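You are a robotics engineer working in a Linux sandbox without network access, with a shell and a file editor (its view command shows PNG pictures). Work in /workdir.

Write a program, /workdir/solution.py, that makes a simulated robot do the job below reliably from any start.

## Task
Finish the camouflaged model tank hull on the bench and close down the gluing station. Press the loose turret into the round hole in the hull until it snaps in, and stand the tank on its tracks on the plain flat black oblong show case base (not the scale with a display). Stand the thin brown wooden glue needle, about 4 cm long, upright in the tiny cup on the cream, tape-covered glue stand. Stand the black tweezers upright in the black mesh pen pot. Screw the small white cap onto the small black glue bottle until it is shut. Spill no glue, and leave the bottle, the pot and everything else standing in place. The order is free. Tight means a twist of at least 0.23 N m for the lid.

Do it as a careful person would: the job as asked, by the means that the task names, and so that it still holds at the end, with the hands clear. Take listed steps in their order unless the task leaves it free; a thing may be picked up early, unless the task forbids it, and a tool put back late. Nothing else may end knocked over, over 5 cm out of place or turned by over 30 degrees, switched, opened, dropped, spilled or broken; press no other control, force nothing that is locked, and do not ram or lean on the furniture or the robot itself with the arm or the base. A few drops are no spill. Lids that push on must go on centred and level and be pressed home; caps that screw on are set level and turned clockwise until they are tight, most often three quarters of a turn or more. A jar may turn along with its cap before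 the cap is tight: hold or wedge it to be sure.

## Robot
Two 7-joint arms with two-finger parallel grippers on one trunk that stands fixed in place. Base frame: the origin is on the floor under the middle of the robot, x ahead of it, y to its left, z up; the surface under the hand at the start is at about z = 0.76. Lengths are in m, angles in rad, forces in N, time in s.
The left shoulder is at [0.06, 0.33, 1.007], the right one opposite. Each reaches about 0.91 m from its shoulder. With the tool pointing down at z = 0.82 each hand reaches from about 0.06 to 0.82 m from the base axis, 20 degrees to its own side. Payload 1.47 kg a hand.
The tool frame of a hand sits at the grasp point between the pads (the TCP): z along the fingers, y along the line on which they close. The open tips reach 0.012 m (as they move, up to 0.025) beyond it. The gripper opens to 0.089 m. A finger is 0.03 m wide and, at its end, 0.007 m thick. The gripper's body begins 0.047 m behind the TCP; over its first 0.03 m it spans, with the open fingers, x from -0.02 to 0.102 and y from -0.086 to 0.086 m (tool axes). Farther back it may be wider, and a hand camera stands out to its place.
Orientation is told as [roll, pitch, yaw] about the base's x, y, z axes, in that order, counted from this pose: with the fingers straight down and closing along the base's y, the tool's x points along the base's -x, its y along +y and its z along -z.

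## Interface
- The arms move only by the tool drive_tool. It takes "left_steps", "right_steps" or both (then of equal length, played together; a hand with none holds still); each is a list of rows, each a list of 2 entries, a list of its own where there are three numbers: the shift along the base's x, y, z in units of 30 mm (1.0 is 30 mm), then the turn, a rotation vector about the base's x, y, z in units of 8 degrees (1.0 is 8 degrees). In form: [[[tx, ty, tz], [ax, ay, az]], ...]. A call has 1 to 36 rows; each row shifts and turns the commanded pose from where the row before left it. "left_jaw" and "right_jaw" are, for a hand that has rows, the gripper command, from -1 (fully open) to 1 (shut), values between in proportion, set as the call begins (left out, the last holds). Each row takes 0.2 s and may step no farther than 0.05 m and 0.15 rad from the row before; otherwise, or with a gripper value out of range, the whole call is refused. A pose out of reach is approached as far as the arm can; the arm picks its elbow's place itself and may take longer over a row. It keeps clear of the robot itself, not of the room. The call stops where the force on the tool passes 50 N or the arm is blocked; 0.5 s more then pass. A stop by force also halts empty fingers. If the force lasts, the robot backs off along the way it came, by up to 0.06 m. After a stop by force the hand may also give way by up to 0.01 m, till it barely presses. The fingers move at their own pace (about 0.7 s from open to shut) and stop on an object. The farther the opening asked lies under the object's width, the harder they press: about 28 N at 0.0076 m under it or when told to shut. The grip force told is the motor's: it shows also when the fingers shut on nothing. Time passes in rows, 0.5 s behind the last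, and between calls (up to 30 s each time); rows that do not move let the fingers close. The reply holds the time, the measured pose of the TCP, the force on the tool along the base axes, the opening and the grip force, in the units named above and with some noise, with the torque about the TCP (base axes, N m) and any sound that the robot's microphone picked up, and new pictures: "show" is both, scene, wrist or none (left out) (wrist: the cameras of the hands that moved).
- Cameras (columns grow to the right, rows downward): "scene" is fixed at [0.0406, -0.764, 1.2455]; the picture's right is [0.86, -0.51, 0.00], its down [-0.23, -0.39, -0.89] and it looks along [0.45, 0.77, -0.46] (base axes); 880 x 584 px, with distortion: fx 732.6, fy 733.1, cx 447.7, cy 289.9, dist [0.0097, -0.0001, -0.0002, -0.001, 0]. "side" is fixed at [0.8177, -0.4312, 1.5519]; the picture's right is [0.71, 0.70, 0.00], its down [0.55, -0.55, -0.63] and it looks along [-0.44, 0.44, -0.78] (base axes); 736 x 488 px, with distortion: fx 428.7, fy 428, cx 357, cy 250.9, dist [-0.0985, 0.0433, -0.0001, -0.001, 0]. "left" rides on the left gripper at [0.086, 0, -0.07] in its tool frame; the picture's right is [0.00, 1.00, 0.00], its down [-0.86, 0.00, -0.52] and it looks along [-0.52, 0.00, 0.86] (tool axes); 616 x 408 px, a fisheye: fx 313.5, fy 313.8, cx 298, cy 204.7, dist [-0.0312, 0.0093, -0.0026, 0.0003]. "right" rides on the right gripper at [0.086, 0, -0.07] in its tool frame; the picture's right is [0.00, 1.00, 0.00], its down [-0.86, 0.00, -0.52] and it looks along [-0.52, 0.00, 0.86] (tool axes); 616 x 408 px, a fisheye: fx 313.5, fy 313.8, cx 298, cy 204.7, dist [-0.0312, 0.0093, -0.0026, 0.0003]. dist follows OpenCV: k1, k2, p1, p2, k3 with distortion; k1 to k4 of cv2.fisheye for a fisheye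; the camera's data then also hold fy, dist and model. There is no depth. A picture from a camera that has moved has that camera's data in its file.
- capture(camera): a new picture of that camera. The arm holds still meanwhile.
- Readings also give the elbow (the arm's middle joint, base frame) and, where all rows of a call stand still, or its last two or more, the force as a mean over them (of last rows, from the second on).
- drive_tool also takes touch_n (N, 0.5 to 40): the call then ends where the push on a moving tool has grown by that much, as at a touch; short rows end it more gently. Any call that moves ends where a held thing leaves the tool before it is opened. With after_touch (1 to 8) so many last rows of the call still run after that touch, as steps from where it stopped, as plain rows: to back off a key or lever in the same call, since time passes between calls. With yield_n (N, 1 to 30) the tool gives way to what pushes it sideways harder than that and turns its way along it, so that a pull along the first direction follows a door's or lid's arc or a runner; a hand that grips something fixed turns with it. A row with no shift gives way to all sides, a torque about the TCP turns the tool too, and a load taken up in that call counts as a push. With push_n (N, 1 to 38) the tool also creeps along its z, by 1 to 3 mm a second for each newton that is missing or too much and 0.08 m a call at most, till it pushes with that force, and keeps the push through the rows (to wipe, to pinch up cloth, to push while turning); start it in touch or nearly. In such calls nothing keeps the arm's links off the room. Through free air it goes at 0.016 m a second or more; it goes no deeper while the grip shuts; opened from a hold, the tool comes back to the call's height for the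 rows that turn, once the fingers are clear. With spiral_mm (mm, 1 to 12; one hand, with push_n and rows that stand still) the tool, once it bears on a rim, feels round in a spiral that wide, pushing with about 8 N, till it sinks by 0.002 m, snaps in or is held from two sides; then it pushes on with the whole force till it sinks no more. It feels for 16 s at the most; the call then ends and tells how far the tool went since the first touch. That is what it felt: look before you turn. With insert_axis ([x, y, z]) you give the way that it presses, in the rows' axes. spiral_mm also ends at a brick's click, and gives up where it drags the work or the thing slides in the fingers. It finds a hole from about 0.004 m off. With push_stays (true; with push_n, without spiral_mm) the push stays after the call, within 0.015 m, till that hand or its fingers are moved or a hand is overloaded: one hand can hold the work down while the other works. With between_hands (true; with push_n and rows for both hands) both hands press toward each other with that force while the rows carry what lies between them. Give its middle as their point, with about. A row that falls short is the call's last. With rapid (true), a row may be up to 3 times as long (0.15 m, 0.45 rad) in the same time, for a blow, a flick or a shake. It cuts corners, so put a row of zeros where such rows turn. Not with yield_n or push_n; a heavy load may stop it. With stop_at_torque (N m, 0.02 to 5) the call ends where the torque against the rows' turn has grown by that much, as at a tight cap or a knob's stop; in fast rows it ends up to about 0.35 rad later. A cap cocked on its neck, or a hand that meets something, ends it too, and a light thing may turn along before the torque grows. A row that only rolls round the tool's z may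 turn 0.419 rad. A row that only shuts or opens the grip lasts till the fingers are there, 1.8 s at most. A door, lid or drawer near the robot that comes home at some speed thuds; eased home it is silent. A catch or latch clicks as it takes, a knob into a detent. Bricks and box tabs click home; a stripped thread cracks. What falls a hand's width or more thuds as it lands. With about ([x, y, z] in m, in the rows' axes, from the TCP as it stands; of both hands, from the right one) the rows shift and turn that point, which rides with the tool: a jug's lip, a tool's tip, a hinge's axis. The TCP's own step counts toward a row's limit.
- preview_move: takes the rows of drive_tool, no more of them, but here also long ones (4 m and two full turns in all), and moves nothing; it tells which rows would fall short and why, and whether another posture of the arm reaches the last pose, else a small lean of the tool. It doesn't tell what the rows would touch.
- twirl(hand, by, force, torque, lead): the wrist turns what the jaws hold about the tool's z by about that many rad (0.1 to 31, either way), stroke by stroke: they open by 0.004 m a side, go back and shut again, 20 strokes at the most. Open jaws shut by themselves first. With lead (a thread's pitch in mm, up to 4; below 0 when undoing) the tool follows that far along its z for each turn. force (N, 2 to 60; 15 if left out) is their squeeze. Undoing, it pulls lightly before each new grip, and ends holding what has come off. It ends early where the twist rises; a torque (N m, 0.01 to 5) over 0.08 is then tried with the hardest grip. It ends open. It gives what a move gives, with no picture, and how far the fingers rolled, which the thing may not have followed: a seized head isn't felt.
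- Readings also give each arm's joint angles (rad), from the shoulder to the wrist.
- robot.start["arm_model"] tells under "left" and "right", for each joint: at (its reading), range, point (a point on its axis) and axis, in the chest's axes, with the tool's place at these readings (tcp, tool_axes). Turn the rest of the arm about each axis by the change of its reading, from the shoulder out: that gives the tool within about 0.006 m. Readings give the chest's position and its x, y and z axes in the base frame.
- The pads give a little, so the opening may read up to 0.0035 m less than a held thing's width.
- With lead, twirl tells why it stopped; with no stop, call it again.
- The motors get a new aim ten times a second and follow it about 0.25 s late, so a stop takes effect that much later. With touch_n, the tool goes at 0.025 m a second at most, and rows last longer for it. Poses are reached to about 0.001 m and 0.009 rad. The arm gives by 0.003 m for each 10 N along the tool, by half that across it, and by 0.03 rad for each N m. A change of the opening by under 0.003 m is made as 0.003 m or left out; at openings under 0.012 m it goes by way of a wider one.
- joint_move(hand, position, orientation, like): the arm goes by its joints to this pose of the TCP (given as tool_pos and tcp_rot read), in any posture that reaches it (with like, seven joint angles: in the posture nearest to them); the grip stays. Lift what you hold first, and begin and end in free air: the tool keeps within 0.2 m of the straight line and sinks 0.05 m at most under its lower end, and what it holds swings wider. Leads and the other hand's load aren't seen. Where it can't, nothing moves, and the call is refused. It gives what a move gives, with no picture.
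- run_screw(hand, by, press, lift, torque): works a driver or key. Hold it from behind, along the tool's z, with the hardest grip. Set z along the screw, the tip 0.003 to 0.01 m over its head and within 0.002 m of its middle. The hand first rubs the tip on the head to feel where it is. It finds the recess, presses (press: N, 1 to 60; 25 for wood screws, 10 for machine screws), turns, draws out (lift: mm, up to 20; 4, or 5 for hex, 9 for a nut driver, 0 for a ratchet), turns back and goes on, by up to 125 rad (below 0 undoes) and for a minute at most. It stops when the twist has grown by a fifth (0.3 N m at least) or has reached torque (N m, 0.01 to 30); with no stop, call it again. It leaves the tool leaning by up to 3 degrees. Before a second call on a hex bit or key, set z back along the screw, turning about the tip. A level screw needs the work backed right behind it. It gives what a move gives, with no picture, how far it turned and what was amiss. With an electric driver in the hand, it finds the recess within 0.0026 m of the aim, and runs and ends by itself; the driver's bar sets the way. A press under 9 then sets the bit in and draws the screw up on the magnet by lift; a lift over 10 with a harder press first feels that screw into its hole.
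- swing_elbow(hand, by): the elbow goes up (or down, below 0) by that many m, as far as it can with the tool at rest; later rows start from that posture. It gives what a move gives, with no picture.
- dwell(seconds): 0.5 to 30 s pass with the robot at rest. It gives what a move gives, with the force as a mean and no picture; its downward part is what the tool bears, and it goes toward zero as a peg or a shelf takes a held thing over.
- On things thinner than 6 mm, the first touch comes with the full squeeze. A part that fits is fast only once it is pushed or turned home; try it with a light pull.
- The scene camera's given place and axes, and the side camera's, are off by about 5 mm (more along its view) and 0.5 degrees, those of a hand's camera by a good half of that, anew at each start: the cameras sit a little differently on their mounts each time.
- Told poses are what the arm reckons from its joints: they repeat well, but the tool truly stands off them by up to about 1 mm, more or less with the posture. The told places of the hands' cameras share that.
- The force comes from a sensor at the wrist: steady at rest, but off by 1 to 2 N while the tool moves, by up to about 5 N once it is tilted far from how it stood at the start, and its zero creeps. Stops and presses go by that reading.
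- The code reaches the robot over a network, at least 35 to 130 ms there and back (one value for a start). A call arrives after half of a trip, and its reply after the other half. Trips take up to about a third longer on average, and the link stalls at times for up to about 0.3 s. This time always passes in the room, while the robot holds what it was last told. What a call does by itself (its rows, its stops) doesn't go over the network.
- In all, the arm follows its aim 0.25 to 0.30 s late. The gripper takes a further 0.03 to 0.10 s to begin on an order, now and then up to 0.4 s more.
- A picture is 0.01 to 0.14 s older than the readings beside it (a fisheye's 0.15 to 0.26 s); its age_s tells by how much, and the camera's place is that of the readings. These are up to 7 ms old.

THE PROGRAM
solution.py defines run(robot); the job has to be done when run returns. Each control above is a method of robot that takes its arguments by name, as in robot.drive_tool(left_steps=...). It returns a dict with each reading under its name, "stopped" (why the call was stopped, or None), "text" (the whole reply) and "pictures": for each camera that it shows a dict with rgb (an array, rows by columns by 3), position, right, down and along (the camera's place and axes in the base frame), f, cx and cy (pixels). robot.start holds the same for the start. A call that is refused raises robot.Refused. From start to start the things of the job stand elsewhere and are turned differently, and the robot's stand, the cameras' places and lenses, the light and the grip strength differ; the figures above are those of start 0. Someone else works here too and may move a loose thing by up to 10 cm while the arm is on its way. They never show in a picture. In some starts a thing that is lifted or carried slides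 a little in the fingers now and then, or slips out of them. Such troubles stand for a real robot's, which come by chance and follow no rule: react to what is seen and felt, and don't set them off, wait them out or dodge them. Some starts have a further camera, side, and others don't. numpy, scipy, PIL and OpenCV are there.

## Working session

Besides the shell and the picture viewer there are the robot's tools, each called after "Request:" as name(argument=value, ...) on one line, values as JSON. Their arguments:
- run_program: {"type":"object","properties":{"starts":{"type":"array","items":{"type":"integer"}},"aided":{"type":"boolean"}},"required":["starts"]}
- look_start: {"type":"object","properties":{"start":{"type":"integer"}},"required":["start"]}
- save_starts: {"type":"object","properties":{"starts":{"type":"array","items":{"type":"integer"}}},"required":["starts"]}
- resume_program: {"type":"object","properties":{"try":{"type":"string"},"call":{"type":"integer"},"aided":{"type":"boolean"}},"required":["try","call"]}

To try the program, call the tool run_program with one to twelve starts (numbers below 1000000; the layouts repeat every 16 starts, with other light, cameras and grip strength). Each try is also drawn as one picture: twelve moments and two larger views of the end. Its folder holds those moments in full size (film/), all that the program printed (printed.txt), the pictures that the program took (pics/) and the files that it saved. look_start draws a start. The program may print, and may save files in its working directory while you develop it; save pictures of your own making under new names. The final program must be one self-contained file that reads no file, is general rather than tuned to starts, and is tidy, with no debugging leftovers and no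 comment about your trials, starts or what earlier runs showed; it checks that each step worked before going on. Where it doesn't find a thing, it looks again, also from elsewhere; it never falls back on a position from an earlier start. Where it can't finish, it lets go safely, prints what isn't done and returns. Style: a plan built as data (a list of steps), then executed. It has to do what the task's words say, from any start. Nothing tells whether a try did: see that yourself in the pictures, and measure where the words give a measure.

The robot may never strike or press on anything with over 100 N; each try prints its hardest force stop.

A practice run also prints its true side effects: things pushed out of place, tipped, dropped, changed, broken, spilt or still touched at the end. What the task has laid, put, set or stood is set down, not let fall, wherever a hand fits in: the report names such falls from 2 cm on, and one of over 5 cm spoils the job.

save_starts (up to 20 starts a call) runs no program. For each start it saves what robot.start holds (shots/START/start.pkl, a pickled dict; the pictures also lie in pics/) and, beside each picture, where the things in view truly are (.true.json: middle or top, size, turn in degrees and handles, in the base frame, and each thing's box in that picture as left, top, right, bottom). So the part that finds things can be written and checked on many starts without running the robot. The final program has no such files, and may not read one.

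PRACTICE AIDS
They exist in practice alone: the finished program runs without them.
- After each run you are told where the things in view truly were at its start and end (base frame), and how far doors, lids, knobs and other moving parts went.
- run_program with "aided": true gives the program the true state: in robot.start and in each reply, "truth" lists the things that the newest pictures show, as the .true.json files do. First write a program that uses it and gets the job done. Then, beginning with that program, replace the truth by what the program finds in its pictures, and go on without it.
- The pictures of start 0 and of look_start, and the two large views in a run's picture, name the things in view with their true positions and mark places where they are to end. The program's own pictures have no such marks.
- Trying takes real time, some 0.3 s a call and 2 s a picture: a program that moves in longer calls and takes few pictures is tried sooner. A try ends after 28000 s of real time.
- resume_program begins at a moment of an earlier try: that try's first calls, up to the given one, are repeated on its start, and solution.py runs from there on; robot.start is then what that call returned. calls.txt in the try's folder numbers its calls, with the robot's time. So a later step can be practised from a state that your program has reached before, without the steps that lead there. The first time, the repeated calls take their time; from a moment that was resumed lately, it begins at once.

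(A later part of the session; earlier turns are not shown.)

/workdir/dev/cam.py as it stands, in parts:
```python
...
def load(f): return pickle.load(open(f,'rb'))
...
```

```bash
cd /workdir && for f in e9 e12 e14 e18 e19 e20 e15 e16; do echo "#### $f"; cat dev/$f.py; done
```

```text
#### e9
def pick(d,grip,yaw,tilts,gap,without=()):
    ways=[]; corner=np.array([-0.0148,0,0.0252])
    for h in (d.L,d.R):
        for i,tilt in enumerate(tilts):
            p=pose_for(level(grip,BENCH),yaw,tilt*DEG,corner)
            ways.append(Way(h,[moved(p,UP*0.04),p],gap,i*0.5))
    t0=time.process_time(); w=reach(d.room(*without),ways); h=w.hand; print('plan',time.process_time()-t0); h.set_gap(gap); d.tell(h,'pre'); d.shot(h.side,'pre')
    h.go(moved(w.poses[1],UP*0.006)); h.touch(moved(w.poses[1],-UP*0.004),2.5); d.tell(h,'touch')
    h.line(moved(h.pose,-UP*0.002)); h.set_gap(0); d.tell(h,'shut'); d.shot(h.side,'shut')
    return h
def run(robot):
    d=Dev(robot)
    for h in (d.L,d.R):
        reach(d.room(),[Way(h,[h.rest],WIDE_OPEN)]); d.tell(h,'rest')
    n=d.at('glue needle'); yaw=0.0; grip=level(n,BENCH+0.0017)-compass(yaw)*0.012
    h=pick(d,grip,yaw,(55,50),0.014); d.show('glue needle')
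    gp=h.pose; ax=h.axes; tip=ax.T@(level(n,BENCH+0.0017)+compass(yaw)*0.0175-h.place); mid=ax.T@(grip-h.place)
    h.load=np.array([[*tip,0.002],[*mid,0.002]])
    h.go(moved(gp,UP*0.05)); d.shot(h.side,'nlift'); d.show('glue needle')
    cup=d.at('glue cup^'); t=gp[4]-math.pi/2
    ways=[Way(h,[pose_for(level(cup,0.798+0.012),a,t,tip),pose_for(level(cup,0.782),a,t,tip)],0.004) for a in circle(24)]
    t0=time.process_time(); w=reach(d.room(),ways,d.room('cup')); print('plan',time.process_time()-t0); d.tell(h,'above'); d.shot(h.side,'nabove'); d.show('glue needle')
    h.go(moved(w.poses[1],UP*0.012),step=0.01); d.shot(h.side,'nin'); d.show('glue needle')
    h.go(moved(w.poses[1],-UP*0.001),step=0.005); d.tell(h,'in'); d.shot(h.side,'nin'); d.show('glue needle')
    h.set_gap(0.02); d.shot(h.side,'nopen'); d.show('glue needle'); h.load=h.load[:0]
    h.go(moved(h.pose,-h.axes[:,2]*0.04)); d.shot(h.side,'nend'); d.show('glue needle')
    reach(d.room(),[Way(h,[h.rest],0.02)])
    # tweezers
    n=d.at('black tweezers'); yaw=d.T['black tweezers']['yaw']*DEG; grip=level(n,BENCH+0.0045)-compass(yaw)*0.058
    h=pick(d,grip,yaw,(45,50,40,35),0.02); d.show('black tweezers')
    gp=h.pose; ax=h.axes; pts=[ax.T@(level(n,BENCH+0.0045)+compass(yaw)*s-h.place) for s in np.linspace(-0.07,0.07,10)]; tip=pts[-1]
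    h.load=np.array([[*p,0.004] for p in pts])
    h.go(moved(gp,UP*0.05)); d.shot(h.side,'tlift'); d.show('black tweezers')
    pot=d.at('pen pot^'); t=gp[4]-math.pi/2
    ways=[Way(h,[pose_for(level(pot,0.858+0.02),a,t,tip),pose_for(level(pot,0.764),a,t,tip)],0.004) for a in circle(24)]
    t0=time.process_time(); w=reach(d.room(),ways,d.room('pot')); print('plan',time.process_time()-t0); d.tell(h,'above'); d.shot(h.side,'tabove'); d.show('black tweezers')
    h.go(moved(w.poses[1],UP*0.015),step=0.02); d.shot(h.side,'tin'); d.show('black tweezers')
    print(h.touch(moved(w.poses[1],-UP*0.005),2)); d.tell(h,'in'); d.shot(h.side,'tin'); d.show('black tweezers')
    h.set_gap(0.03); d.shot(h.side,'topen'); d.show('black tweezers'); h.load=h.load[:0]
    h.go(moved(h.pose,UP*0.06)); d.shot(h.side,'tend'); d.show('black tweezers','glue needle')
#### e12
def pick(d,grip,yaw,tilts,gap,without=()):
    ways=[]; corner=np.array([-0.0148,0,0.0252])
    for h in (d.R,):
        for i,tilt in enumerate(tilts):
            p=pose_for(level(grip,BENCH),yaw,tilt*DEG,corner)
            ways.append(Way(h,[moved(p,UP*0.04),p],gap,i*0.5))
    t0=time.process_time(); w=reach(d.room(*without),ways); h=w.hand; print('plan',time.process_time()-t0); h.set_gap(gap); d.tell(h,'pre'); d.shot(h.side,'pre')
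    h.go(moved(w.poses[1],UP*0.006)); h.touch(moved(w.poses[1],-UP*0.004),2.5); d.tell(h,'touch')
    h.line(moved(h.pose,-UP*0.002)); h.set_gap(0); d.tell(h,'shut'); d.shot(h.side,'shut')
    return h
def run(robot):
    d=Dev(robot)
    for h in (d.L,d.R):
        reach(d.room(),[Way(h,[h.rest],WIDE_OPEN)]); d.tell(h,'rest')
    n=d.at('glue needle'); yaw=0.0; grip=level(n,BENCH+0.0017)-compass(yaw)*0.012
    h=pick(d,grip,yaw,(55,50),0.014); d.show('glue needle')
    gp=h.pose; ax=h.axes; tip=ax.T@(level(n,BENCH+0.0017)+compass(yaw)*0.0175-h.place); mid=ax.T@(grip-h.place)
    h.load=np.array([[*tip,0.002],[*mid,0.002]])
    h.go(moved(gp,UP*0.05)); d.shot(h.side,'nlift'); d.show('glue needle')
    cup=d.at('glue cup^'); t=gp[4]-math.pi/2
    ways=[Way(h,[pose_for(level(cup,0.798+0.012),a,t,tip),pose_for(level(cup,0.782),a,t,tip)],0.004) for a in circle(24)]
    t0=time.process_time(); w=reach(d.room(),ways,d.room('cup')); print('plan',time.process_time()-t0); d.tell(h,'above'); d.shot(h.side,'nabove'); d.show('glue needle')
    h.go(moved(w.poses[1],UP*0.012),step=0.01); d.shot(h.side,'nin'); d.show('glue needle')
    h.go(moved(w.poses[1],-UP*0.001),step=0.005); d.tell(h,'in'); d.shot(h.side,'nin'); d.show('glue needle')
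    h.set_gap(0.02); d.shot(h.side,'nopen'); d.show('glue needle'); h.load=h.load[:0]
    h.go(moved(h.pose,-h.axes[:,2]*0.04)); d.shot(h.side,'nend'); d.show('glue needle')
    reach(d.room(),[Way(h,[h.rest],0.02)])
    # tweezers
    n=d.at('black tweezers'); yaw=d.T['black tweezers']['yaw']*DEG; grip=level(n,BENCH+0.0045)-compass(yaw)*0.058
    h=pick(d,grip,yaw,(45,50,40,35),0.02); d.show('black tweezers')
    gp=h.pose; ax=h.axes; pts=[ax.T@(level(n,BENCH+0.0045)+compass(yaw)*s-h.place) for s in np.linspace(-0.07,0.07,10)]; tip=pts[-1]
    h.load=np.array([[*p,0.004] for p in pts])
    h.go(moved(gp,UP*0.05)); d.shot(h.side,'tlift'); d.show('black tweezers')
    pot=d.at('pen pot^'); t=gp[4]-math.pi/2
    ways=[Way(h,[pose_for(level(pot,0.858+0.02),a,t,tip),pose_for(level(pot,0.764),a,t,tip)],0.004) for a in circle(24)]
    t0=time.process_time(); w=reach(d.room(),ways,d.room('pot')); print('plan',time.process_time()-t0); d.tell(h,'above'); d.shot(h.side,'tabove'); d.show('black tweezers')
    h.go(moved(w.poses[1],UP*0.015),step=0.02); d.shot(h.side,'tin'); d.show('black tweezers')
    print(h.touch(moved(w.poses[1],-UP*0.005),2)); d.tell(h,'in'); d.shot(h.side,'tin'); d.show('black tweezers')
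    h.set_gap(0.03); d.shot(h.side,'topen'); d.show('black tweezers'); h.load=h.load[:0]
    h.go(moved(h.pose,UP*0.06)); d.shot(h.side,'tend'); d.show('black tweezers','glue needle')
#### e14
def run(robot):
    d=Dev(robot); h=d.R
    n=d.at('black tweezers'); yaw=d.T['black tweezers']['yaw']*DEG; grip=level(n,BENCH+0.0045)-compass(yaw)*0.058
    p=pose_for(level(grip,BENCH),yaw,45*DEG,[-0.0148,0,0.0252])
    reach(d.room(),[Way(d.L,[d.L.rest],WIDE_OPEN)])
    w=reach(d.room(),[Way(h,[moved(p,UP*0.04),p],0.02)]); h.set_gap(0.02); d.tell(h,'pre'); d.shot(h.side,'pre')
    h.go(moved(w.poses[1],UP*0.006)); h.touch(moved(w.poses[1],-UP*0.004),2.5); d.tell(h,'touch')
    h.set_gap(0); d.tell(h,'shut'); d.shot(h.side,'shut')
    up=moved(p,[0.05,0,0.16]); h.go(moved(p,UP*0.03),up); d.shot(h.side,'up'); d.show('black tweezers')
    for i in range(10):
        s=h.line(up+[0.05,0,0.02,0.3,-0.7],up+[0.05,0.05,0,0.1,-0.4],up)
        if norm(h.pose-up)>0.02: print(h.readings['text']); h.aim=None
        rep=h.call('dwell',seconds=2); d.shot(h.side,f'hold'); print(rep['time_s'],h.gap,s,rep.get('heard'),end=''); d.show('black tweezers')
        if h.gap<0.001: return False
#### e18
def corner(tilt): return np.array([-0.0148*np.sign(tilt),0,0.0252])
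def nip(axis,z,heading,tilt,beyond=0.004):
    return pose_for(level(axis,z)+compass(heading)*beyond*np.sign(tilt),heading,tilt,corner(tilt))
def hb(pose,gap): return carried(np.vstack(hand_balls(gap)),pose[...,:3],tool_axes(pose))
def pairs(d,axis):
    room=d.room('bottle'); out=[]
    holds=feasible(room,[Way(h,[moved(p,UP*0.07),p],0.042) for h in (d.L,d.R) for a in circle(24) for t in (65*DEG,58*DEG) for p in [nip(axis,0.774,a,t)]])
    turns=[]
    for h in (d.L,d.R):
        for a in circle(24):
            for t in np.array([-45,-35,-28,42,52,62])*DEG:
                hd=a+(t<0)*math.pi; p,q=nip(axis,0.818,hd+0.35,t),nip(axis,0.818,hd-0.35,t)
                turns.append(Way(h,[moved(p,-tool_axes(p)[:,2]*0.05),p,q],0.028))
    turns=feasible(room,turns); print(len(holds),len(turns))
    def best(ways):
        r={}
        for h in (d.L,d.R):
            for c,w,tr in h.free_postures(room,[w for w in ways if w.hand is h]):
                if id(w) not in r or c<r[id(w)][0]: r[id(w)]=(c,w,tr)
        return list(r.values())
    holds,turns=best(holds),best(turns); print(len(holds),len(turns))
    for c,w,tr in holds:
        a=hb(w.poses[-1],0.027); la=w.hand.chain.link_balls(tr[-1])
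        for c2,w2,tr2 in turns:
            if w2.hand is w.hand: continue
            b=hb(between(w2.poses[1:],2),0.028); lb=w2.hand.chain.link_balls(tr2[[-15,-1]])
            ff=ball_gap(a[:46],b[:,:46]).min(); bb=min(ball_gap(a[46:],b).min(),ball_gap(a,b[:,46:]).min()); ll=min(ball_gap(la,lb).min(),ball_gap(la,b).min(),ball_gap(a,lb).min())
            k=c+c2+penalty(ff,0,0.004)+penalty(bb,0.004,0.03)+penalty(ll,0.04,0.08)
            if np.isfinite(k): out.append((float(k),w,w2,ff,bb,ll))
    out.sort(key=lambda x:x[0])
    for k,w,w2,ff,bb,ll in out[:3]: print(round(k,2),w.hand.side,np.round(w.poses[1][3:]/DEG),w2.hand.side,np.round(w2.poses[1][3:]/DEG),np.round([ff,bb,ll],3))
    return out
def run(robot):
    d=Dev(robot); h=d.R
    for g in (d.L,d.R): reach(d.room(),[Way(g,[g.rest],WIDE_OPEN)])
    c=d.at('glue cup^')+[0.149,-0.179,0]; B=d.at('lens glue bottle')
    p=pose_for(level(c,0.789),math.pi*0.5,0)
    w=reach(d.room(),[Way(h,[moved(p,UP*0.1)],0.035)]); h.set_gap(0.035); d.shot(h.side,'pre'); p[:2]=d.at('lid')[:2]
    h.go(moved(p,UP*0.1),p); h.set_gap(0); d.tell(h,'shut')
    q=pose_for(level(B,0.866),math.pi*0.5,0); h.go(raised(p,0.9),raised(q,0.9),q); d.shot(h.side,'above'); d.show('lid')
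    h.touch(moved(q,-UP*0.02),4); d.tell(h,'down')
    rep=h.drive([[0,0,0,0,0,-0.2]]*17,push_n=20); d.tell(h,'turned',rep); d.shot(h.side,'turned'); d.show('lid','lens glue bottle')
    h.set_gap(0.035); h.go(raised(h.pose,0.92)); reach(d.room(),[Way(h,[h.rest],WIDE_OPEN)])
    t0=time.process_time(); _,w,w2,*_=pairs(d,B)[0]; print('plan',time.process_time()-t0)
    H,T=w.hand,w2.hand
    H.set_gap(0.042); T.set_gap(0.028)
    reach(d.room(),[w],d.room('bottle')); H.go(w.poses[1]); H.set_gap(0); d.tell(H,'hold'); d.shot(H.side,'hold'); d.show('lid','lens glue bottle')
    reach(d.room(),[Way(T,w2.poses[:1],0.028)],d.room('bottle')); d.tell(T,'pre')
    for i in range(5):
        T.line(w2.poses[1]); d.tell(T,'at',T.readings); T.set_gap(0); d.tell(T,'grip'); d.tell(H,'    ')
        rep=T.drive([[0,0,0,0,0,-0.035]]*20,about=(level(B,0.828)-T.place).tolist(),stop_at_torque=0.3); T.aim=None; d.tell(T,'turn',rep); d.tell(H,'    '); d.shot(T.side,'turn'); d.show('lid','lens glue bottle')
        T.set_gap(0.028)
        if rep['stopped']: break
    d.shot('scene','two'); d.shot('side','two')
#### e19
def corner(tilt): return np.array([-0.0148*np.sign(tilt),0,0.0252])
def nip(axis,z,heading,tilt,beyond=0.004):
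    return pose_for(level(axis,z)+compass(heading)*beyond*np.sign(tilt),heading,tilt,corner(tilt))
def hb(pose,gap): return carried(np.vstack(hand_balls(gap)),pose[...,:3],tool_axes(pose))
def pairs(d,axis):
    room=d.room('bottle'); out=[]
    holds=feasible(room,[Way(h,[moved(p,UP*0.07),p],0.042) for h in (d.L,d.R) for a in circle(24) for t in (65*DEG,58*DEG) for p in [nip(axis,0.774,a,t)]])
    turns=[]
    for h in (d.L,d.R):
        for a in circle(24):
            for t in np.array([-45,-35,-28,42,52,62])*DEG:
                hd=a+(t<0)*math.pi; p,q=nip(axis,0.818,hd+0.35,t),nip(axis,0.818,hd-0.35,t)
                turns.append(Way(h,[moved(p,-tool_axes(p)[:,2]*0.05),p,q],0.028))
    turns=feasible(room,turns); print(len(holds),len(turns))
    def best(ways):
        r={}
        for h in (d.L,d.R):
            for c,w,tr in h.free_postures(room,[w for w in ways if w.hand is h]):
                if id(w) not in r or c<r[id(w)][0]: r[id(w)]=(c,w,tr)
        return list(r.values())
    holds,turns=best(holds),best(turns); print(len(holds),len(turns))
    for c,w,tr in holds:
        a=hb(w.poses[-1],0.027); la=w.hand.chain.link_balls(tr[-1])
        for c2,w2,tr2 in turns:
            if w2.hand is w.hand: continue
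            b=hb(between(w2.poses[1:],2),0.028); lb=w2.hand.chain.link_balls(tr2[[-15,-1]])
            ff=ball_gap(a[:46],b[:,:46]).min(); bb=min(ball_gap(a[46:],b).min(),ball_gap(a,b[:,46:]).min()); ll=min(ball_gap(la,lb).min(),ball_gap(la,b).min(),ball_gap(a,lb).min())
            k=c+c2+penalty(ff,0,0.004)+penalty(bb,0.004,0.03)+penalty(ll,0.04,0.08)
            if np.isfinite(k): out.append((float(k),w,w2,ff,bb,ll))
    out.sort(key=lambda x:x[0])
    for k,w,w2,ff,bb,ll in out[:3]: print(round(k,2),w.hand.side,np.round(w.poses[1][3:]/DEG),w2.hand.side,np.round(w2.poses[1][3:]/DEG),np.round([ff,bb,ll],3))
    return out
def run(robot):
    d=Dev(robot); h=d.R
    B=d.at('lens glue bottle'); d.shot(h.side,'down'); d.show('lid','lens glue bottle')
    rep=h.drive(np.zeros((4,6)),push_n=6); d.tell(h,'push',rep); d.shot(h.side,'down'); d.show('lid','lens glue bottle')
    if h.place[2]>0.856:
        rep=h.drive(np.zeros((2,6)),push_n=8,spiral_mm=3); d.tell(h,'spiral',rep); d.shot(h.side,'down'); d.show('lid','lens glue bottle')
    rep=h.drive([[0,0,0,0,0,-0.2]]*17,push_n=20); d.tell(h,'turned',rep); d.shot(h.side,'turned'); d.show('lid','lens glue bottle')
    h.set_gap(0.035); h.go(raised(h.pose,0.92)); reach(d.room(),[Way(h,[h.rest],WIDE_OPEN)])
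    t0=time.process_time(); _,w,w2,*_=pairs(d,B)[0]; print('plan',time.process_time()-t0)
    H,T=w.hand,w2.hand
    H.set_gap(0.042); T.set_gap(0.028)
    reach(d.room(),[w],d.room('bottle')); H.go(w.poses[1]); H.set_gap(0); d.tell(H,'hold'); d.shot(H.side,'hold'); d.show('lid','lens glue bottle')
    reach(d.room(),[Way(T,w2.poses[:1],0.028)],d.room('bottle')); d.tell(T,'pre')
    for i in range(5):
        T.line(w2.poses[1]); d.tell(T,'at',T.readings); T.set_gap(0); d.tell(T,'grip'); d.tell(H,'    ')
        rep=T.drive([[0,0,0,0,0,-0.035]]*20,about=(level(B,0.828)-T.place).tolist(),stop_at_torque=0.3); T.aim=None; d.tell(T,'turn',rep); d.tell(H,'    '); d.shot(T.side,'turn'); d.show('lid','lens glue bottle')
        T.set_gap(0.028)
        if rep['stopped']: break
    d.shot('scene','two'); d.shot('side','two')
#### e20
def run(robot):
    d=Dev(robot); h=d.R; p0=h.pose; p0[:3]=[0.664,-0.089,0.865]
    for dx,dy in [(0,y) for y in np.arange(-2,2.1,0.5)]+[(x,-0.5) for x in np.arange(-1.5,2.1,0.5)]:
        p=moved(p0,[dx/1000,dy/1000,0]); h.aim=None
        h.go(raised(h.pose,0.865)); h.go(p); a=h.place; h.touch(moved(p,-UP*0.007),3); b=h.place
        print(dx,dy,np.round((a-p0[:3])*1000,1),np.round((b-p0[:3])*1000,1),np.round(h.pose[3:]/DEG,1),h.gap,h.readings['time_s'])
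        if h.gap<0.01: break
    d.shot('right','end'); d.show('lid','lens glue bottle')
#### e15
def stress(d,h,up,name,n):
    t0=d.rd['time_s']
    for i in range(n):
        s=h.line(up+[0.05,0,0.02,0.3,-0.5],up+[0.05,0.05,0,0.1,-0.3],up)
        if norm(h.pose-up)>0.02: print([(k,v) for k,v in h.readings.items() if 'reach' in k]); h.aim=None
        rep=h.call('dwell',seconds=1); d.shot(h.side,f'hold'); print(round(rep['time_s']-t0,1),h.gap,s,rep.get('heard'),end=''); d.show(name)
        if h.gap<0.001: return False
def run(robot):
    d=Dev(robot); h=d.R
    reach(d.room(),[Way(d.L,[d.L.rest],WIDE_OPEN)])
    c=d.at('glue cup^')+[0.149,-0.179,0]
    p=pose_for(level(c,0.789),math.pi*0.75,0)
    w=reach(d.room(),[Way(h,[moved(p,UP*0.1)],0.035)]); h.set_gap(0.035); d.shot(h.side,'pre'); p[:2]=d.at('lid')[:2]
    h.go(moved(p,UP*0.1),p); h.set_gap(0); d.tell(h,'shut')
    up=moved(p,[-0.1,0.1,0.1]); h.go(moved(p,UP*0.1),up); stress(d,h,up,'lid',14)
#### e16
def preview(h,poses):
    place,axes=h.place,h.axes; rows=[]
    for p in poses:
        rows.append([((p[:3]-place)/0.03).tolist(),(Rotation.from_matrix(tool_axes(p)@axes.T).as_rotvec()/8/DEG).tolist()]); place,axes=p[:3],tool_axes(p)
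    return h.robot.preview_move(**{h.side+'_steps':rows})['text']
def run(robot):
    import re
    d=Dev(robot); L,R=d.L,d.R; room=d.room(); B=np.array([0.5,0.0,0.12]); out=[]
    for h in (L,R): reach(room,[Way(h,[h.rest],WIDE_OPEN)])
    R.set_gap(0.03); L.set_gap(0.027)
    for ht in (62,75,-40):
        hp=pose_for(B+[0,0,0.785],-90*DEG,ht*DEG,[0,0,0.012])
        reach(room,[Way(L,[hp],0.027)]); d.tell(L,'holder')
        reach(room,[Way(R,[np.array([0.5,-0.2,1.05,90*DEG,0.5])],0.03)]); d.tell(R,'turner')
        for tt,th in ((80,90),(60,90),(45,90),(30,90),(0,90),(80,45),(60,45),(45,45),(80,0),(60,0),(0,-90),(-20,-90),(-30,-90),(-45,-90),(-30,-45),(-45,-45),(-45,0)):
            tp=pose_for(B+[0,0,0.828],th*DEG,tt*DEG,[0,0,0.018]); z=tool_axes(tp)[:,2]
            back=np.linspace(0.15,-0.015,34); poses=[moved(tp,-z*b) for b in back]
            via=(R.pose+poses[0])/2+[0,-0.05,0.05,0,0]
            t=preview(R,[via]+poses); m=re.search(r'row (\d+)',t)
            if not m: i=33
            else: i=int(m.group(1))-2
            a=carried(np.vstack(hand_balls(0.03)),poses[max(i,0)][:3],tool_axes(tp)); b=L.balls()
            print(ht,tt,th,'back %.3f'%back[max(i,0)],'all %.3f'%ball_gap(a,b),'body-body %.3f'%ball_gap(a[46:],b[46:]),'fing-fing %.3f'%ball_gap(a[:46],b[:46]),'fing-body %.3f %.3f'%(ball_gap(a[:46],b[46:]),ball_gap(a[46:],b[:46])),t[:110].replace('\n',' '))
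```

View /workdir/start0/pics/000_side.png

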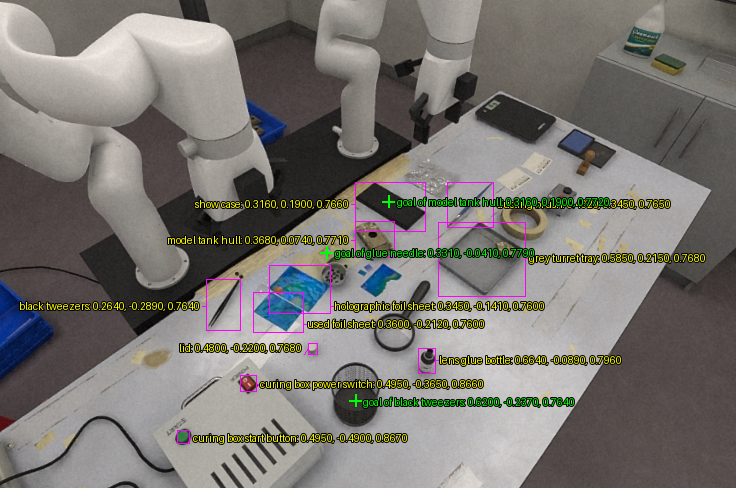

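View /workdir/start0/pics/000_scene.png

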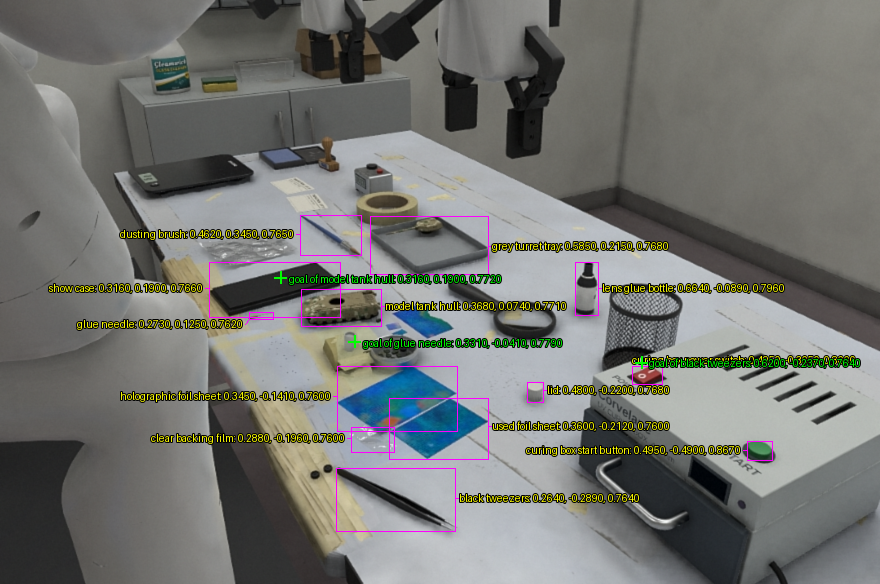

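```bash
cd /workdir && grep -ho "'stopped': '[^']*'" runs/*/printed.txt | sort | uniq -c | sort -rn | head; grep -h -i "left the tool\|Setback" runs/*/printed.txt | cut -c1-200 | sort | uniq -c | head; echo; cut -c1-330 runs/028_start0/printed.txt | tail -42; ls runs/028_start0; tail -5 runs/028_start0/calls.txt | cut -c1-300
```

```text
      1 'stopped': 'stopped in row 4 (right hand): the torque grew by the amount asked; the commanded pose is now the measured one'
      2     raise Setback("no arm can get there")
      4     raise Setback(f"the {self.side} hand was {stopped}")
      2     raise Setback(f"{control} was refused: {refusal}") from None
      1 34.0 0.0 stopped in row 8 (right hand): the held thing left the tool; the commanded pose is now the measured one None    black tweezers [0.364, -0.245, 0.765] -69.0 180 [0.76, 0.77]
      1 <run_path>.Setback: drive_tool was refused: row 1 steps farther than a row can; nothing moved
      1 <run_path>.Setback: joint_move was refused: it found no way there; nothing moved
      2 <run_path>.Setback: no arm can get there
      2 <run_path>.Setback: the right hand was stopped in row 1 (right hand): the held thing left the tool; the commanded pose is now the measured one
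      1 <run_path>.Setback: the right hand was stopped in row 2 (right hand): the held thing left the tool; the commanded pose is now the measured one
      1 <run_path>.Setback: the right hand was stopped in row 6 (right hand): the held thing left the tool; the commanded pose is now the measured one

    lid [0.664, -0.088, 0.841] -90.0 0 [0.833, 0.849]
    lens glue bottle [0.664, -0.089, 0.796] 116.0 0 [0.76, 0.833]
push right [ 0.6657 -0.0883  0.862 ] [89.5 -0.1] F [-0.8 -0.4  7.4] M [-0.11  0.09 -0.01] gap 0.0172 q [ 0.54  0.74 -0.23  1.3   0.17  1.12 -1.27] t 28.4 {}
    lid [0.666, -0.088, 0.841] -90.0 1 [0.833, 0.849]
    lens glue bottle [0.665, -0.089, 0.797] 116.0 1 [0.76, 0.833]
spiral right [ 0.6639 -0.0882  0.8621] [88.5 -0.2] F [0.7 0.2 7.3] M [-0.1   0.03  0.  ] gap 0.0172 q [ 0.52  0.73 -0.21  1.32  0.14  1.1  -1.24] t 45.4 {'the right tool went since the first touch': [-0.0019, 0.0002, -0.0001]}
    lid [0.664, -0.088, 0.841] -91.0 1 [0.833, 0.849]
    lens glue bottle [0.665, -0.088, 0.797] 111.0 2 [0.76, 0.834]
turned right [ 0.6652 -0.0885  0.8502] [-105.3   -0.2] F [-0.9 -1.1 19.3] M [-0.15  0.11  0.02] gap 0.0172 q [ 0.85  0.86 -0.72  1.31  0.58  1.16  1.92] t 49.6 {}
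    lid [0.665, -0.089, 0.829] 75.0 1 [0.821, 0.837]
    lens glue bottle [0.665, -0.088, 0.796] 106.0 1 [0.76, 0.833]
76 234
34 89
2.82 left [285.  58.] right [65. 42.] [0.002 0.014 0.081]
2.85 left [300.  58.] right [80. 42.] [0.002 0.014 0.076]
2.89 left [285.  65.] right [80. 42.] [0.005 0.021 0.121]
plan 2.631108828
hold left [ 0.6613 -0.0796  0.8001] [-75.1  57.8] F [-0.6 -0.9  0.6] M [0.14 0.   0.09] gap 0.0268 q [ 0.29  0.87  0.25  1.51  1.47  0.56 -2.17] t 76.8 {}
    lid [0.664, -0.089, 0.83] 75.0 0 [0.822, 0.838]
    lens glue bottle [0.664, -0.089, 0.797] 106.0 0 [0.76, 0.833]
pre right [ 0.6496 -0.1212  0.8845] [64.8 42.1] F [ 1.1 -0.8  0. ] M [0.09 0.13 0.13] gap 0.0276 q [ 0.09  0.41  0.15  1.92  1.05  0.59 -1.75] t 82.5 {}
at right [ 0.6633 -0.0905  0.8469] [64.9 42.1] F [ 1.3 -0.6  0.2] M [0.11 0.12 0.13] gap 0.0276 q [ 0.12  0.54  0.18  1.83  1.08  0.52 -1.78] t 83.5 {'arm_model': {'left': {'at': [1.27933, -0.38607, -0.72641, 2.01865, -0.25587, 1.42436, -2.51293], 'range': [[-3.05433, 3.05433], [-2.02458, 2.05949], [-3.05433, 3.05433], [-0.05236
grip right [ 0.6632 -0.0905  0.8468] [64.9 42.1] F [ 1.7 -1.  -0.2] M [0.11 0.11 0.14] gap 0.0176 q [ 0.12  0.54  0.18  1.83  1.08  0.52 -1.78] t 85.0 {}
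     left [ 0.6612 -0.0797  0.8001] [-75.1  57.8] F [-1.1 -1.   0.9] M [ 0.16 -0.03  0.1 ] gap 0.0268 q [ 0.29  0.87  0.25  1.51  1.47  0.56 -2.17] t 85.0 {}
turn right [ 0.6629 -0.0897  0.8464] [25.1 42. ] F [ 0.7 -0.5 -1. ] M [ 0.18 -0.01  0.12] gap 0.0176 q [ 0.28  0.56  0.28  1.87  1.5  -0.16 -1.54] t 89.6 {}
     left [ 0.6615 -0.0796  0.8001] [-75.2  57.8] F [-0.3 -1.7  2.2] M [0.13 0.01 0.05] gap 0.0268 q [ 0.29  0.88  0.25  1.51  1.47  0.56 -2.16] t 89.6 {}
    lid [0.664, -0.089, 0.83] 35.0 0 [0.822, 0.838]
    lens glue bottle [0.664, -0.089, 0.797] 106.0 0 [0.76, 0.833]
at right [ 0.6632 -0.0907  0.8464] [65.3 41.7] F [ 1.4 -0.3  0.5] M [0.13 0.13 0.13] gap 0.0284 q [ 0.1   0.55  0.2   1.84  1.05  0.5  -1.77] t 92.8 {'arm_model': {'left': {'at': [1.27933, -0.38607, -0.72641, 2.01865, -0.25587, 1.42436, -2.51293], 'range': [[-3.05433, 3.05433], [-2.02458, 2.05949], [-3.05433, 3.05433], [-0.05236
grip right [ 0.6634 -0.0904  0.8465] [65.3 41.8] F [1.6 0.1 0.6] M [0.13 0.12 0.14] gap 0.0172 q [ 0.1   0.55  0.21  1.83  1.05  0.51 -1.77] t 94.1 {}
     left [ 0.6612 -0.0799  0.8001] [-75.1  57.8] F [-0.8 -2.   0.6] M [ 0.13 -0.03  0.05] gap 0.0268 q [ 0.29  0.87  0.25  1.51  1.47  0.56 -2.17] t 94.1 {}
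turn right [ 0.6625 -0.0894  0.8462] [25.5 42. ] F [ 2.  -0.4  0.1] M [0.15 0.05 0.37] gap 0.0172 q [ 0.26  0.56  0.3   1.88  1.48 -0.17 -1.53] t 99.5 {}
     left [ 0.6609 -0.0798  0.8   ] [-75.5  57.8] F [-1.6 -1.5  1. ] M [ 0.13 -0.05 -0.17] gap 0.0268 q [ 0.29  0.88  0.24  1.51  1.46  0.57 -2.16] t 99.5 {}
    lid [0.664, -0.089, 0.829] -4.0 0 [0.821, 0.837]
    lens glue bottle [0.664, -0.089, 0.796] 105.0 0 [0.76, 0.833]
at right [ 0.664  -0.0901  0.8467] [65.1 41.7] F [ 0.8 -1.   0. ] M [0.11 0.1  0.12] gap 0.0284 q [ 0.09  0.55  0.23  1.84  1.04  0.49 -1.76] t 102.5 {'arm_model': {'left': {'at': [1.27933, -0.38607, -0.72641, 2.01865, -0.25587, 1.42436, -2.51293], 'range': [[-3.05433, 3.05433], [-2.02458, 2.05949], [-3.05433, 3.05433], [-0.0523
grip right [ 0.6639 -0.0899  0.8466] [65.1 41.8] F [ 0.1 -0.6  0.1] M [0.16 0.13 0.14] gap 0.0172 q [ 0.09  0.55  0.23  1.84  1.04  0.49 -1.76] t 103.5 {}
     left [ 0.6614 -0.0797  0.8001] [-75.1  57.8] F [ 0.1 -1.2  0.6] M [0.15 0.   0.11] gap 0.0268 q [ 0.29  0.88  0.25  1.51  1.47  0.56 -2.16] t 103.5 {}
turn right [ 0.6632 -0.0901  0.8467] [59.2 41.8] F [ 0.2 -0.5  0.1] M [0.08 0.11 0.13] gap 0.0172 q [ 0.11  0.53  0.24  1.87  1.1   0.4  -1.72] t 105.5 {'stopped': 'stopped in row 4 (right hand): the torque grew by the amount asked; the commanded pose is now the measured one'}
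     left [ 0.661  -0.0799  0.8001] [-75.6  57.8] F [ 0.2 -1.2  0.8] M [0.12 0.03 0.06] gap 0.0268 q [ 0.29  0.88  0.24  1.51  1.46  0.57 -2.16] t 105.5 {}
    lid [0.664, -0.089, 0.829] -9.0 0 [0.821, 0.837]
    lens glue bottle [0.664, -0.089, 0.796] 105.0 0 [0.76, 0.833]
000_down.pkl
001_down.pkl
002_down.pkl
003_turned.pkl
004_hold.pkl
005_turn.pkl
006_turn.pkl
007_turn.pkl
008_two.pkl
009_two.pkl
calls.txt
film
film.png
pics
printed.txt
solution.py
50 105.5 s drive_tool
51 105.6 s capture
52 106.7 s drive_tool
53 106.8 s capture
54 106.9 s capture
```

```bash
cd /workdir && cat tools/summ.py; python tools/summ.py 0 1 2 3 4 5 6 7 8 9 10 11 12 13 14 15 | cut -c1-260 | head -60; python - <<'E'
import json
t=json.load(open('shots/0/pics/000_side.true.json')) if __import__('os').path.exists('shots/0/pics/000_side.true.json') else None
import glob
print(glob.glob('shots/0/pics/*'))
f=[x for x in glob.glob('shots/0/pics/*.true.json')]
for x in json.load(open(f[0]))['things'][:20]: print(x)
E
```

```text
import json,glob,pickle,sys
import numpy as np
for s in map(int,sys.argv[1:]):
    d=pickle.load(open(f'shots/{s}/start.pkl','rb'))
    T={}
    for f in glob.glob(f'shots/{s}/pics/*.true.json'):
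        for t in json.load(open(f))['things']: T[t['name']]=t
    print('---',s,list(d['pictures']), 'L',d['left_tool_pos'],'R',d['right_tool_pos'], 'scene',d['pictures']['scene']['position'], d['pictures']['scene']['rgb'].shape, d['pictures']['left']['rgb'].shape, d['pictures']['left']['f'], d['pictures']['left']['model'])
    for n in ['model tank hull','show case','glue needle','glue cup','black tweezers','pen pot','lens glue bottle','lid','grey turret tray']:
        t=T.get(n)
        if t: print('   ',n,t.get('centre',t.get('top')),t['size'],t['yaw'],t.get('tilt'),t.get('foot_top_z'))
        else: print('   ',n,'missing')
    print('    others',[k for k in T if k not in ['model tank hull','show case','glue needle','glue cup','black tweezers','pen pot','lens glue bottle','lid','grey turret tray']])
--- 0 ['scene', 'right', 'left', 'side'] L [0.4278, 0.1764, 1.07] R [0.3956, -0.2405, 1.0853] scene [ 0.0406 -0.764   1.2455] (584, 880, 3) (408, 616, 3) 313.5 fisheye
    model tank hull [0.368, 0.074, 0.771] [0.05, 0.104, 0.022] -106.0 0 [0.76, 0.782]
    show case [0.316, 0.19, 0.766] [0.08, 0.17, 0.012] -86.0 0 [0.76, 0.772]
    glue needle [0.273, 0.125, 0.762] [0.004, 0.003, 0.035] -90.0 90 [0.76, 0.763]
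    glue cup [0.331, -0.041, 0.779] [0.01, 0.01] -90.0 None None
    black tweezers [0.264, -0.289, 0.764] [0.14, 0.004, 0.009] -65.0 0 [0.76, 0.769]
    pen pot [0.62, -0.237, 0.764] [0.055, 0.055] 113.0 None None
    lens glue bottle [0.664, -0.089, 0.796] [0.027, 0.027, 0.073] 116.0 0 [0.76, 0.833]
    lid [0.48, -0.22, 0.768] [0.018, 0.018, 0.016] -90.0 0 [0.76, 0.776]
    grey turret tray [0.585, 0.215, 0.768] [0.17, 0.135, 0.016] -90.0 0 [0.76, 0.776]
    others ['case', 'curing box power switch', 'used foil sheet', 'holographic foil sheet', 'clear backing film', 'dusting brush', 'curing box start button']
--- 1 ['scene', 'right', 'left', 'side'] L [0.3818, 0.0869, 1.1155] R [0.3733, -0.2738, 1.0917] scene [1.0855 0.4047 1.1982] (584, 880, 3) (408, 616, 3) 313.5 fisheye
    model tank hull [0.353, 0.042, 0.771] [0.05, 0.104, 0.022] -99.0 0 [0.76, 0.782]
    show case missing
    glue needle [0.273, 0.075, 0.762] [0.004, 0.003, 0.035] -90.0 90 [0.76, 0.763]
    glue cup [0.331, -0.091, 0.779] [0.01, 0.01] -90.0 None None
    black tweezers [0.227, -0.172, 0.764] [0.14, 0.004, 0.009] 82.0 0 [0.76, 0.769]
    pen pot [0.638, -0.321, 0.764] [0.055, 0.055] 98.0 None None
    lens glue bottle [0.622, -0.211, 0.796] [0.027, 0.027, 0.073] 130.0 0 [0.76, 0.833]
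    lid [0.48, -0.27, 0.768] [0.018, 0.018, 0.016] -90.0 0 [0.76, 0.776]
    grey turret tray missing
    others ['case', 'curing box power switch', 'used foil sheet', 'holographic foil sheet', 'clear backing film', 'model road wheel', 'model stowage box', 'small parts tin']
--- 2 ['scene', 'right', 'left', 'side'] L [0.3467, 0.1826, 1.1184] R [0.4345, -0.1589, 1.0165] scene [0.7514 0.7419 1.1442] (584, 880, 3) (408, 616, 3) 313.5 fisheye
    model tank hull [0.396, 0.051, 0.771] [0.05, 0.104, 0.022] -95.0 0 [0.76, 0.782]
    show case missing
    glue needle [0.323, 0.125, 0.762] [0.004, 0.003, 0.035] -90.0 90 [0.76, 0.763]
    glue cup [0.381, -0.041, 0.779] [0.01, 0.01] -90.0 None None
    black tweezers [0.342, -0.275, 0.764] [0.14, 0.004, 0.009] -18.0 0 [0.76, 0.769]
    pen pot [0.607, -0.259, 0.764] [0.055, 0.055] 80.0 None None
    lens glue bottle [0.489, 0.08, 0.796] [0.027, 0.027, 0.073] 86.0 0 [0.76, 0.833]
    lid [0.53, -0.22, 0.768] [0.018, 0.018, 0.016] -90.0 0 [0.76, 0.776]
    grey turret tray missing
    others ['case', 'holographic foil sheet', 'model road wheel', 'used foil sheet', 'small parts tin', 'clear backing film', 'curing box power switch', 'rolled tape scrap']
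--- 3 ['scene', 'right', 'left', 'side'] L [0.4232, 0.1875, 1.0747] R [0.4318, -0.1669, 1.0427] scene [ 1.5297 -0.0859  1.3796] (584, 880, 3) (408, 616, 3) 313.5 fisheye
    model tank hull [0.365, 0.127, 0.771] [0.05, 0.104, 0.022] 93.0 0 [0.76, 0.782]
    show case missing
    glue needle [0.273, 0.125, 0.762] [0.004, 0.003, 0.035] -90.0 90 [0.76, 0.763]
    glue cup [0.331, -0.041, 0.779] [0.01, 0.01] -90.0 None None
    black tweezers [0.227, -0.122, 0.764] [0.14, 0.004, 0.009] 82.0 0 [0.76, 0.769]
    pen pot [0.651, -0.196, 0.764] [0.055, 0.055] -66.0 None None
    lens glue bottle [0.438, -0.199, 0.796] [0.027, 0.027, 0.073] -17.0 0 [0.76, 0.833]
    lid [0.48, -0.22, 0.768] [0.018, 0.018, 0.016] -90.0 0 [0.76, 0.776]
    grey turret tray missing
    others ['case', 'curing box power switch', 'model road wheel', 'used foil sheet', 'holographic foil sheet', 'small parts tin', 'rolled tape scrap']
--- 4 ['scene', 'right', 'left', 'side'] L [0.374, 0.1143, 1.1123] R [0.3412, -0.1925, 1.1181] scene [ 0.8317 -0.6622  1.235 ] (584, 880, 3) (408, 616, 3) 313.5 fisheye
    model tank hull [0.409, 0.103, 0.771] [0.05, 0.104, 0.022] 19.0 0 [0.76, 0.782]
    show case [0.38, 0.22, 0.766] [0.08, 0.17, 0.012] -90.0 0 [0.76, 0.772]
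    glue needle [0.323, 0.125, 0.762] [0.004, 0.003, 0.035] -90.0 90 [0.76, 0.763]
    glue cup [0.381, -0.041, 0.779] [0.01, 0.01] -90.0 None None
    black tweezers [0.318, -0.26, 0.764] [0.14, 0.004, 0.009] 175.0 0 [0.76, 0.769]
    pen pot [0.637, -0.195, 0.764] [0.055, 0.055] -162.0 None None
    lens glue bottle [0.544, -0.172, 0.796] [0.027, 0.027, 0.073] -138.0 0 [0.76, 0.833]
    lid missing
    grey turret tray missing
    others ['case', 'clear backing film', 'black tweezers leaf', 'model road wheel', 'used foil sheet', 'holographic foil sheet', 'curing box power switch', 'model stowage box']
--- 5 ['scene', 'right', 'left', 'side'] L [0.4155, 0.2036, 1.034] R [0.3727, -0.1181, 1.0892] scene [ 1.0493 -0.5075  1.1757] (584, 880, 3) (408, 616, 3) 313.5 fisheye
    model tank hull [0.396, 0.101, 0.771] [0.05, 0.104, 0.022] -95.0 0 [0.76, 0.782]
    show case [0.312, 0.234, 0.766] [0.08, 0.17, 0.012] -99.0 0 [0.76, 0.772]
    glue needle [0.323, 0.175, 0.762] [0.004, 0.003, 0.035] -90.0 90 [0.76, 0.763]
    glue cup [0.381, 0.009, 0.779] [0.01, 0.01] -90.0 None None
['shots/0/pics/000_scene.png', 'shots/0/pics/000_left.json', 'shots/0/pics/000_left.png', 'shots/0/pics/000_side.true.json', 'shots/0/pics/000_scene.json', 'shots/0/pics/000_scene.true.json', 'shots/0/pics/000_right.true.json', 'shots/0/pics/000_right.png', 'shots/0/pics/000_left.true.json', 'shots/0/pics/000_side.json', 'shots/0/pics/000_right.json', 'shots/0/pics/000_side.png']
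{'name': 'model tank hull', 'centre': [0.368, 0.074, 0.771], 'size': [0.05, 0.104, 0.022], 'yaw': -106.0, 'tilt': 0, 'foot_top_z': [0.76, 0.782], 'box': [355, 221, 394, 257]}
{'name': 'case', 'top': [0.316, 0.19, 0.772], 'size': [0.068, 0.158], 'yaw': -86.0}
{'name': 'glue needle', 'centre': [0.273, 0.125, 0.762], 'size': [0.004, 0.003, 0.035], 'yaw': -90.0, 'tilt': 90, 'foot_top_z': [0.76, 0.763]}
{'name': 'glue cup', 'top': [0.331, -0.041, 0.779], 'size': [0.01, 0.01], 'yaw': -90.0}
{'name': 'black tweezers', 'centre': [0.264, -0.289, 0.764], 'size': [0.14, 0.004, 0.009], 'yaw': -65.0, 'tilt': 0, 'foot_top_z': [0.76, 0.769], 'box': [206, 279, 240, 330]}
{'name': 'pen pot', 'top': [0.62, -0.237, 0.764], 'size': [0.055, 0.055], 'yaw': 113.0}
{'name': 'lens glue bottle', 'centre': [0.664, -0.089, 0.796], 'size': [0.027, 0.027, 0.073], 'yaw': 116.0, 'tilt': 0, 'foot_top_z': [0.76, 0.833], 'box': [418, 348, 435, 373]}
{'name': 'curing box power switch', 'centre': [0.495, -0.365, 0.866], 'handles': [[0.502, -0.365, 0.871], [0.486, -0.365, 0.869]], 'moves': 'turns', 'axis': [0.0, -1.0, 0.0], 'pivot': [0.495, -0.365, 0.865], 'now': 8.0, 'shut_open': [8.0, -8.0], 'box': [240, 375, 256, 391]}
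{'name': 'show case', 'centre': [0.316, 0.19, 0.766], 'size': [0.08, 0.17, 0.012], 'yaw': -86.0, 'tilt': 0, 'foot_top_z': [0.76, 0.772], 'box': [355, 182, 425, 231]}
{'name': 'lid', 'centre': [0.48, -0.22, 0.768], 'size': [0.018, 0.018, 0.016], 'yaw': -90.0, 'tilt': 0, 'foot_top_z': [0.76, 0.776], 'box': [308, 343, 317, 354]}
{'name': 'used foil sheet', 'centre': [0.36, -0.212, 0.76], 'corners': [[0.41, -0.231, 0.76], [0.397, -0.172, 0.76], [0.309, -0.193, 0.76], [0.323, -0.251, 0.76]], 'top_z': 0.761, 'own_corners': [[0.309, -0.193, 0.76], [0.323, -0.251, 0.76], [0.41, -0.231, 0.76], [0.397, -0.172, 0.76]], 'lies_open': 1.0, 'box': [253, 292, 303, 332]}
{'name': 'holographic foil sheet', 'centre': [0.345, -0.141, 0.76], 'corners': [[0.408, -0.168, 0.76], [0.391, -0.09, 0.76], [0.282, -0.115, 0.76], [0.299, -0.192, 0.765]], 'top_z': 0.765, 'own_corners': [[0.282, -0.115, 0.76], [0.299, -0.192, 0.765], [0.408, -0.168, 0.76], [0.391, -0.09, 0.76]], 'lies_open': 1.0, 'box': [269, 265, 330, 313]}
{'name': 'clear backing film', 'centre': [0.288, -0.196, 0.76], 'corners': [[0.305, -0.217, 0.76], [0.292, -0.169, 0.76], [0.271, -0.174, 0.76], [0.284, -0.223, 0.76]], 'top_z': 0.76, 'own_corners': [[0.271, -0.174, 0.76], [0.284, -0.223, 0.76], [0.305, -0.217, 0.76], [0.292, -0.169, 0.76]], 'lies_open': 1.0}
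{'name': 'dusting brush', 'centre': [0.462, 0.345, 0.765], 'size': [0.225, 0.009, 0.01], 'yaw': -86.0, 'tilt': 0, 'foot_top_z': [0.76, 0.77], 'box': [447, 182, 493, 227]}
{'name': 'curing box start button', 'centre': [0.495, -0.49, 0.867], 'handles': [[0.495, -0.49, 0.871]], 'moves': 'slides', 'axis': [0.0, 0.0, -1.0], 'now': -0.0, 'shut_open': [0.0, 0.004], 'box': [177, 430, 189, 443]}
{'name': 'grey turret tray', 'centre': [0.585, 0.215, 0.768], 'size': [0.17, 0.135, 0.016], 'yaw': -90.0, 'tilt': 0, 'foot_top_z': [0.76, 0.776], 'box': [438, 222, 525, 296]}
```

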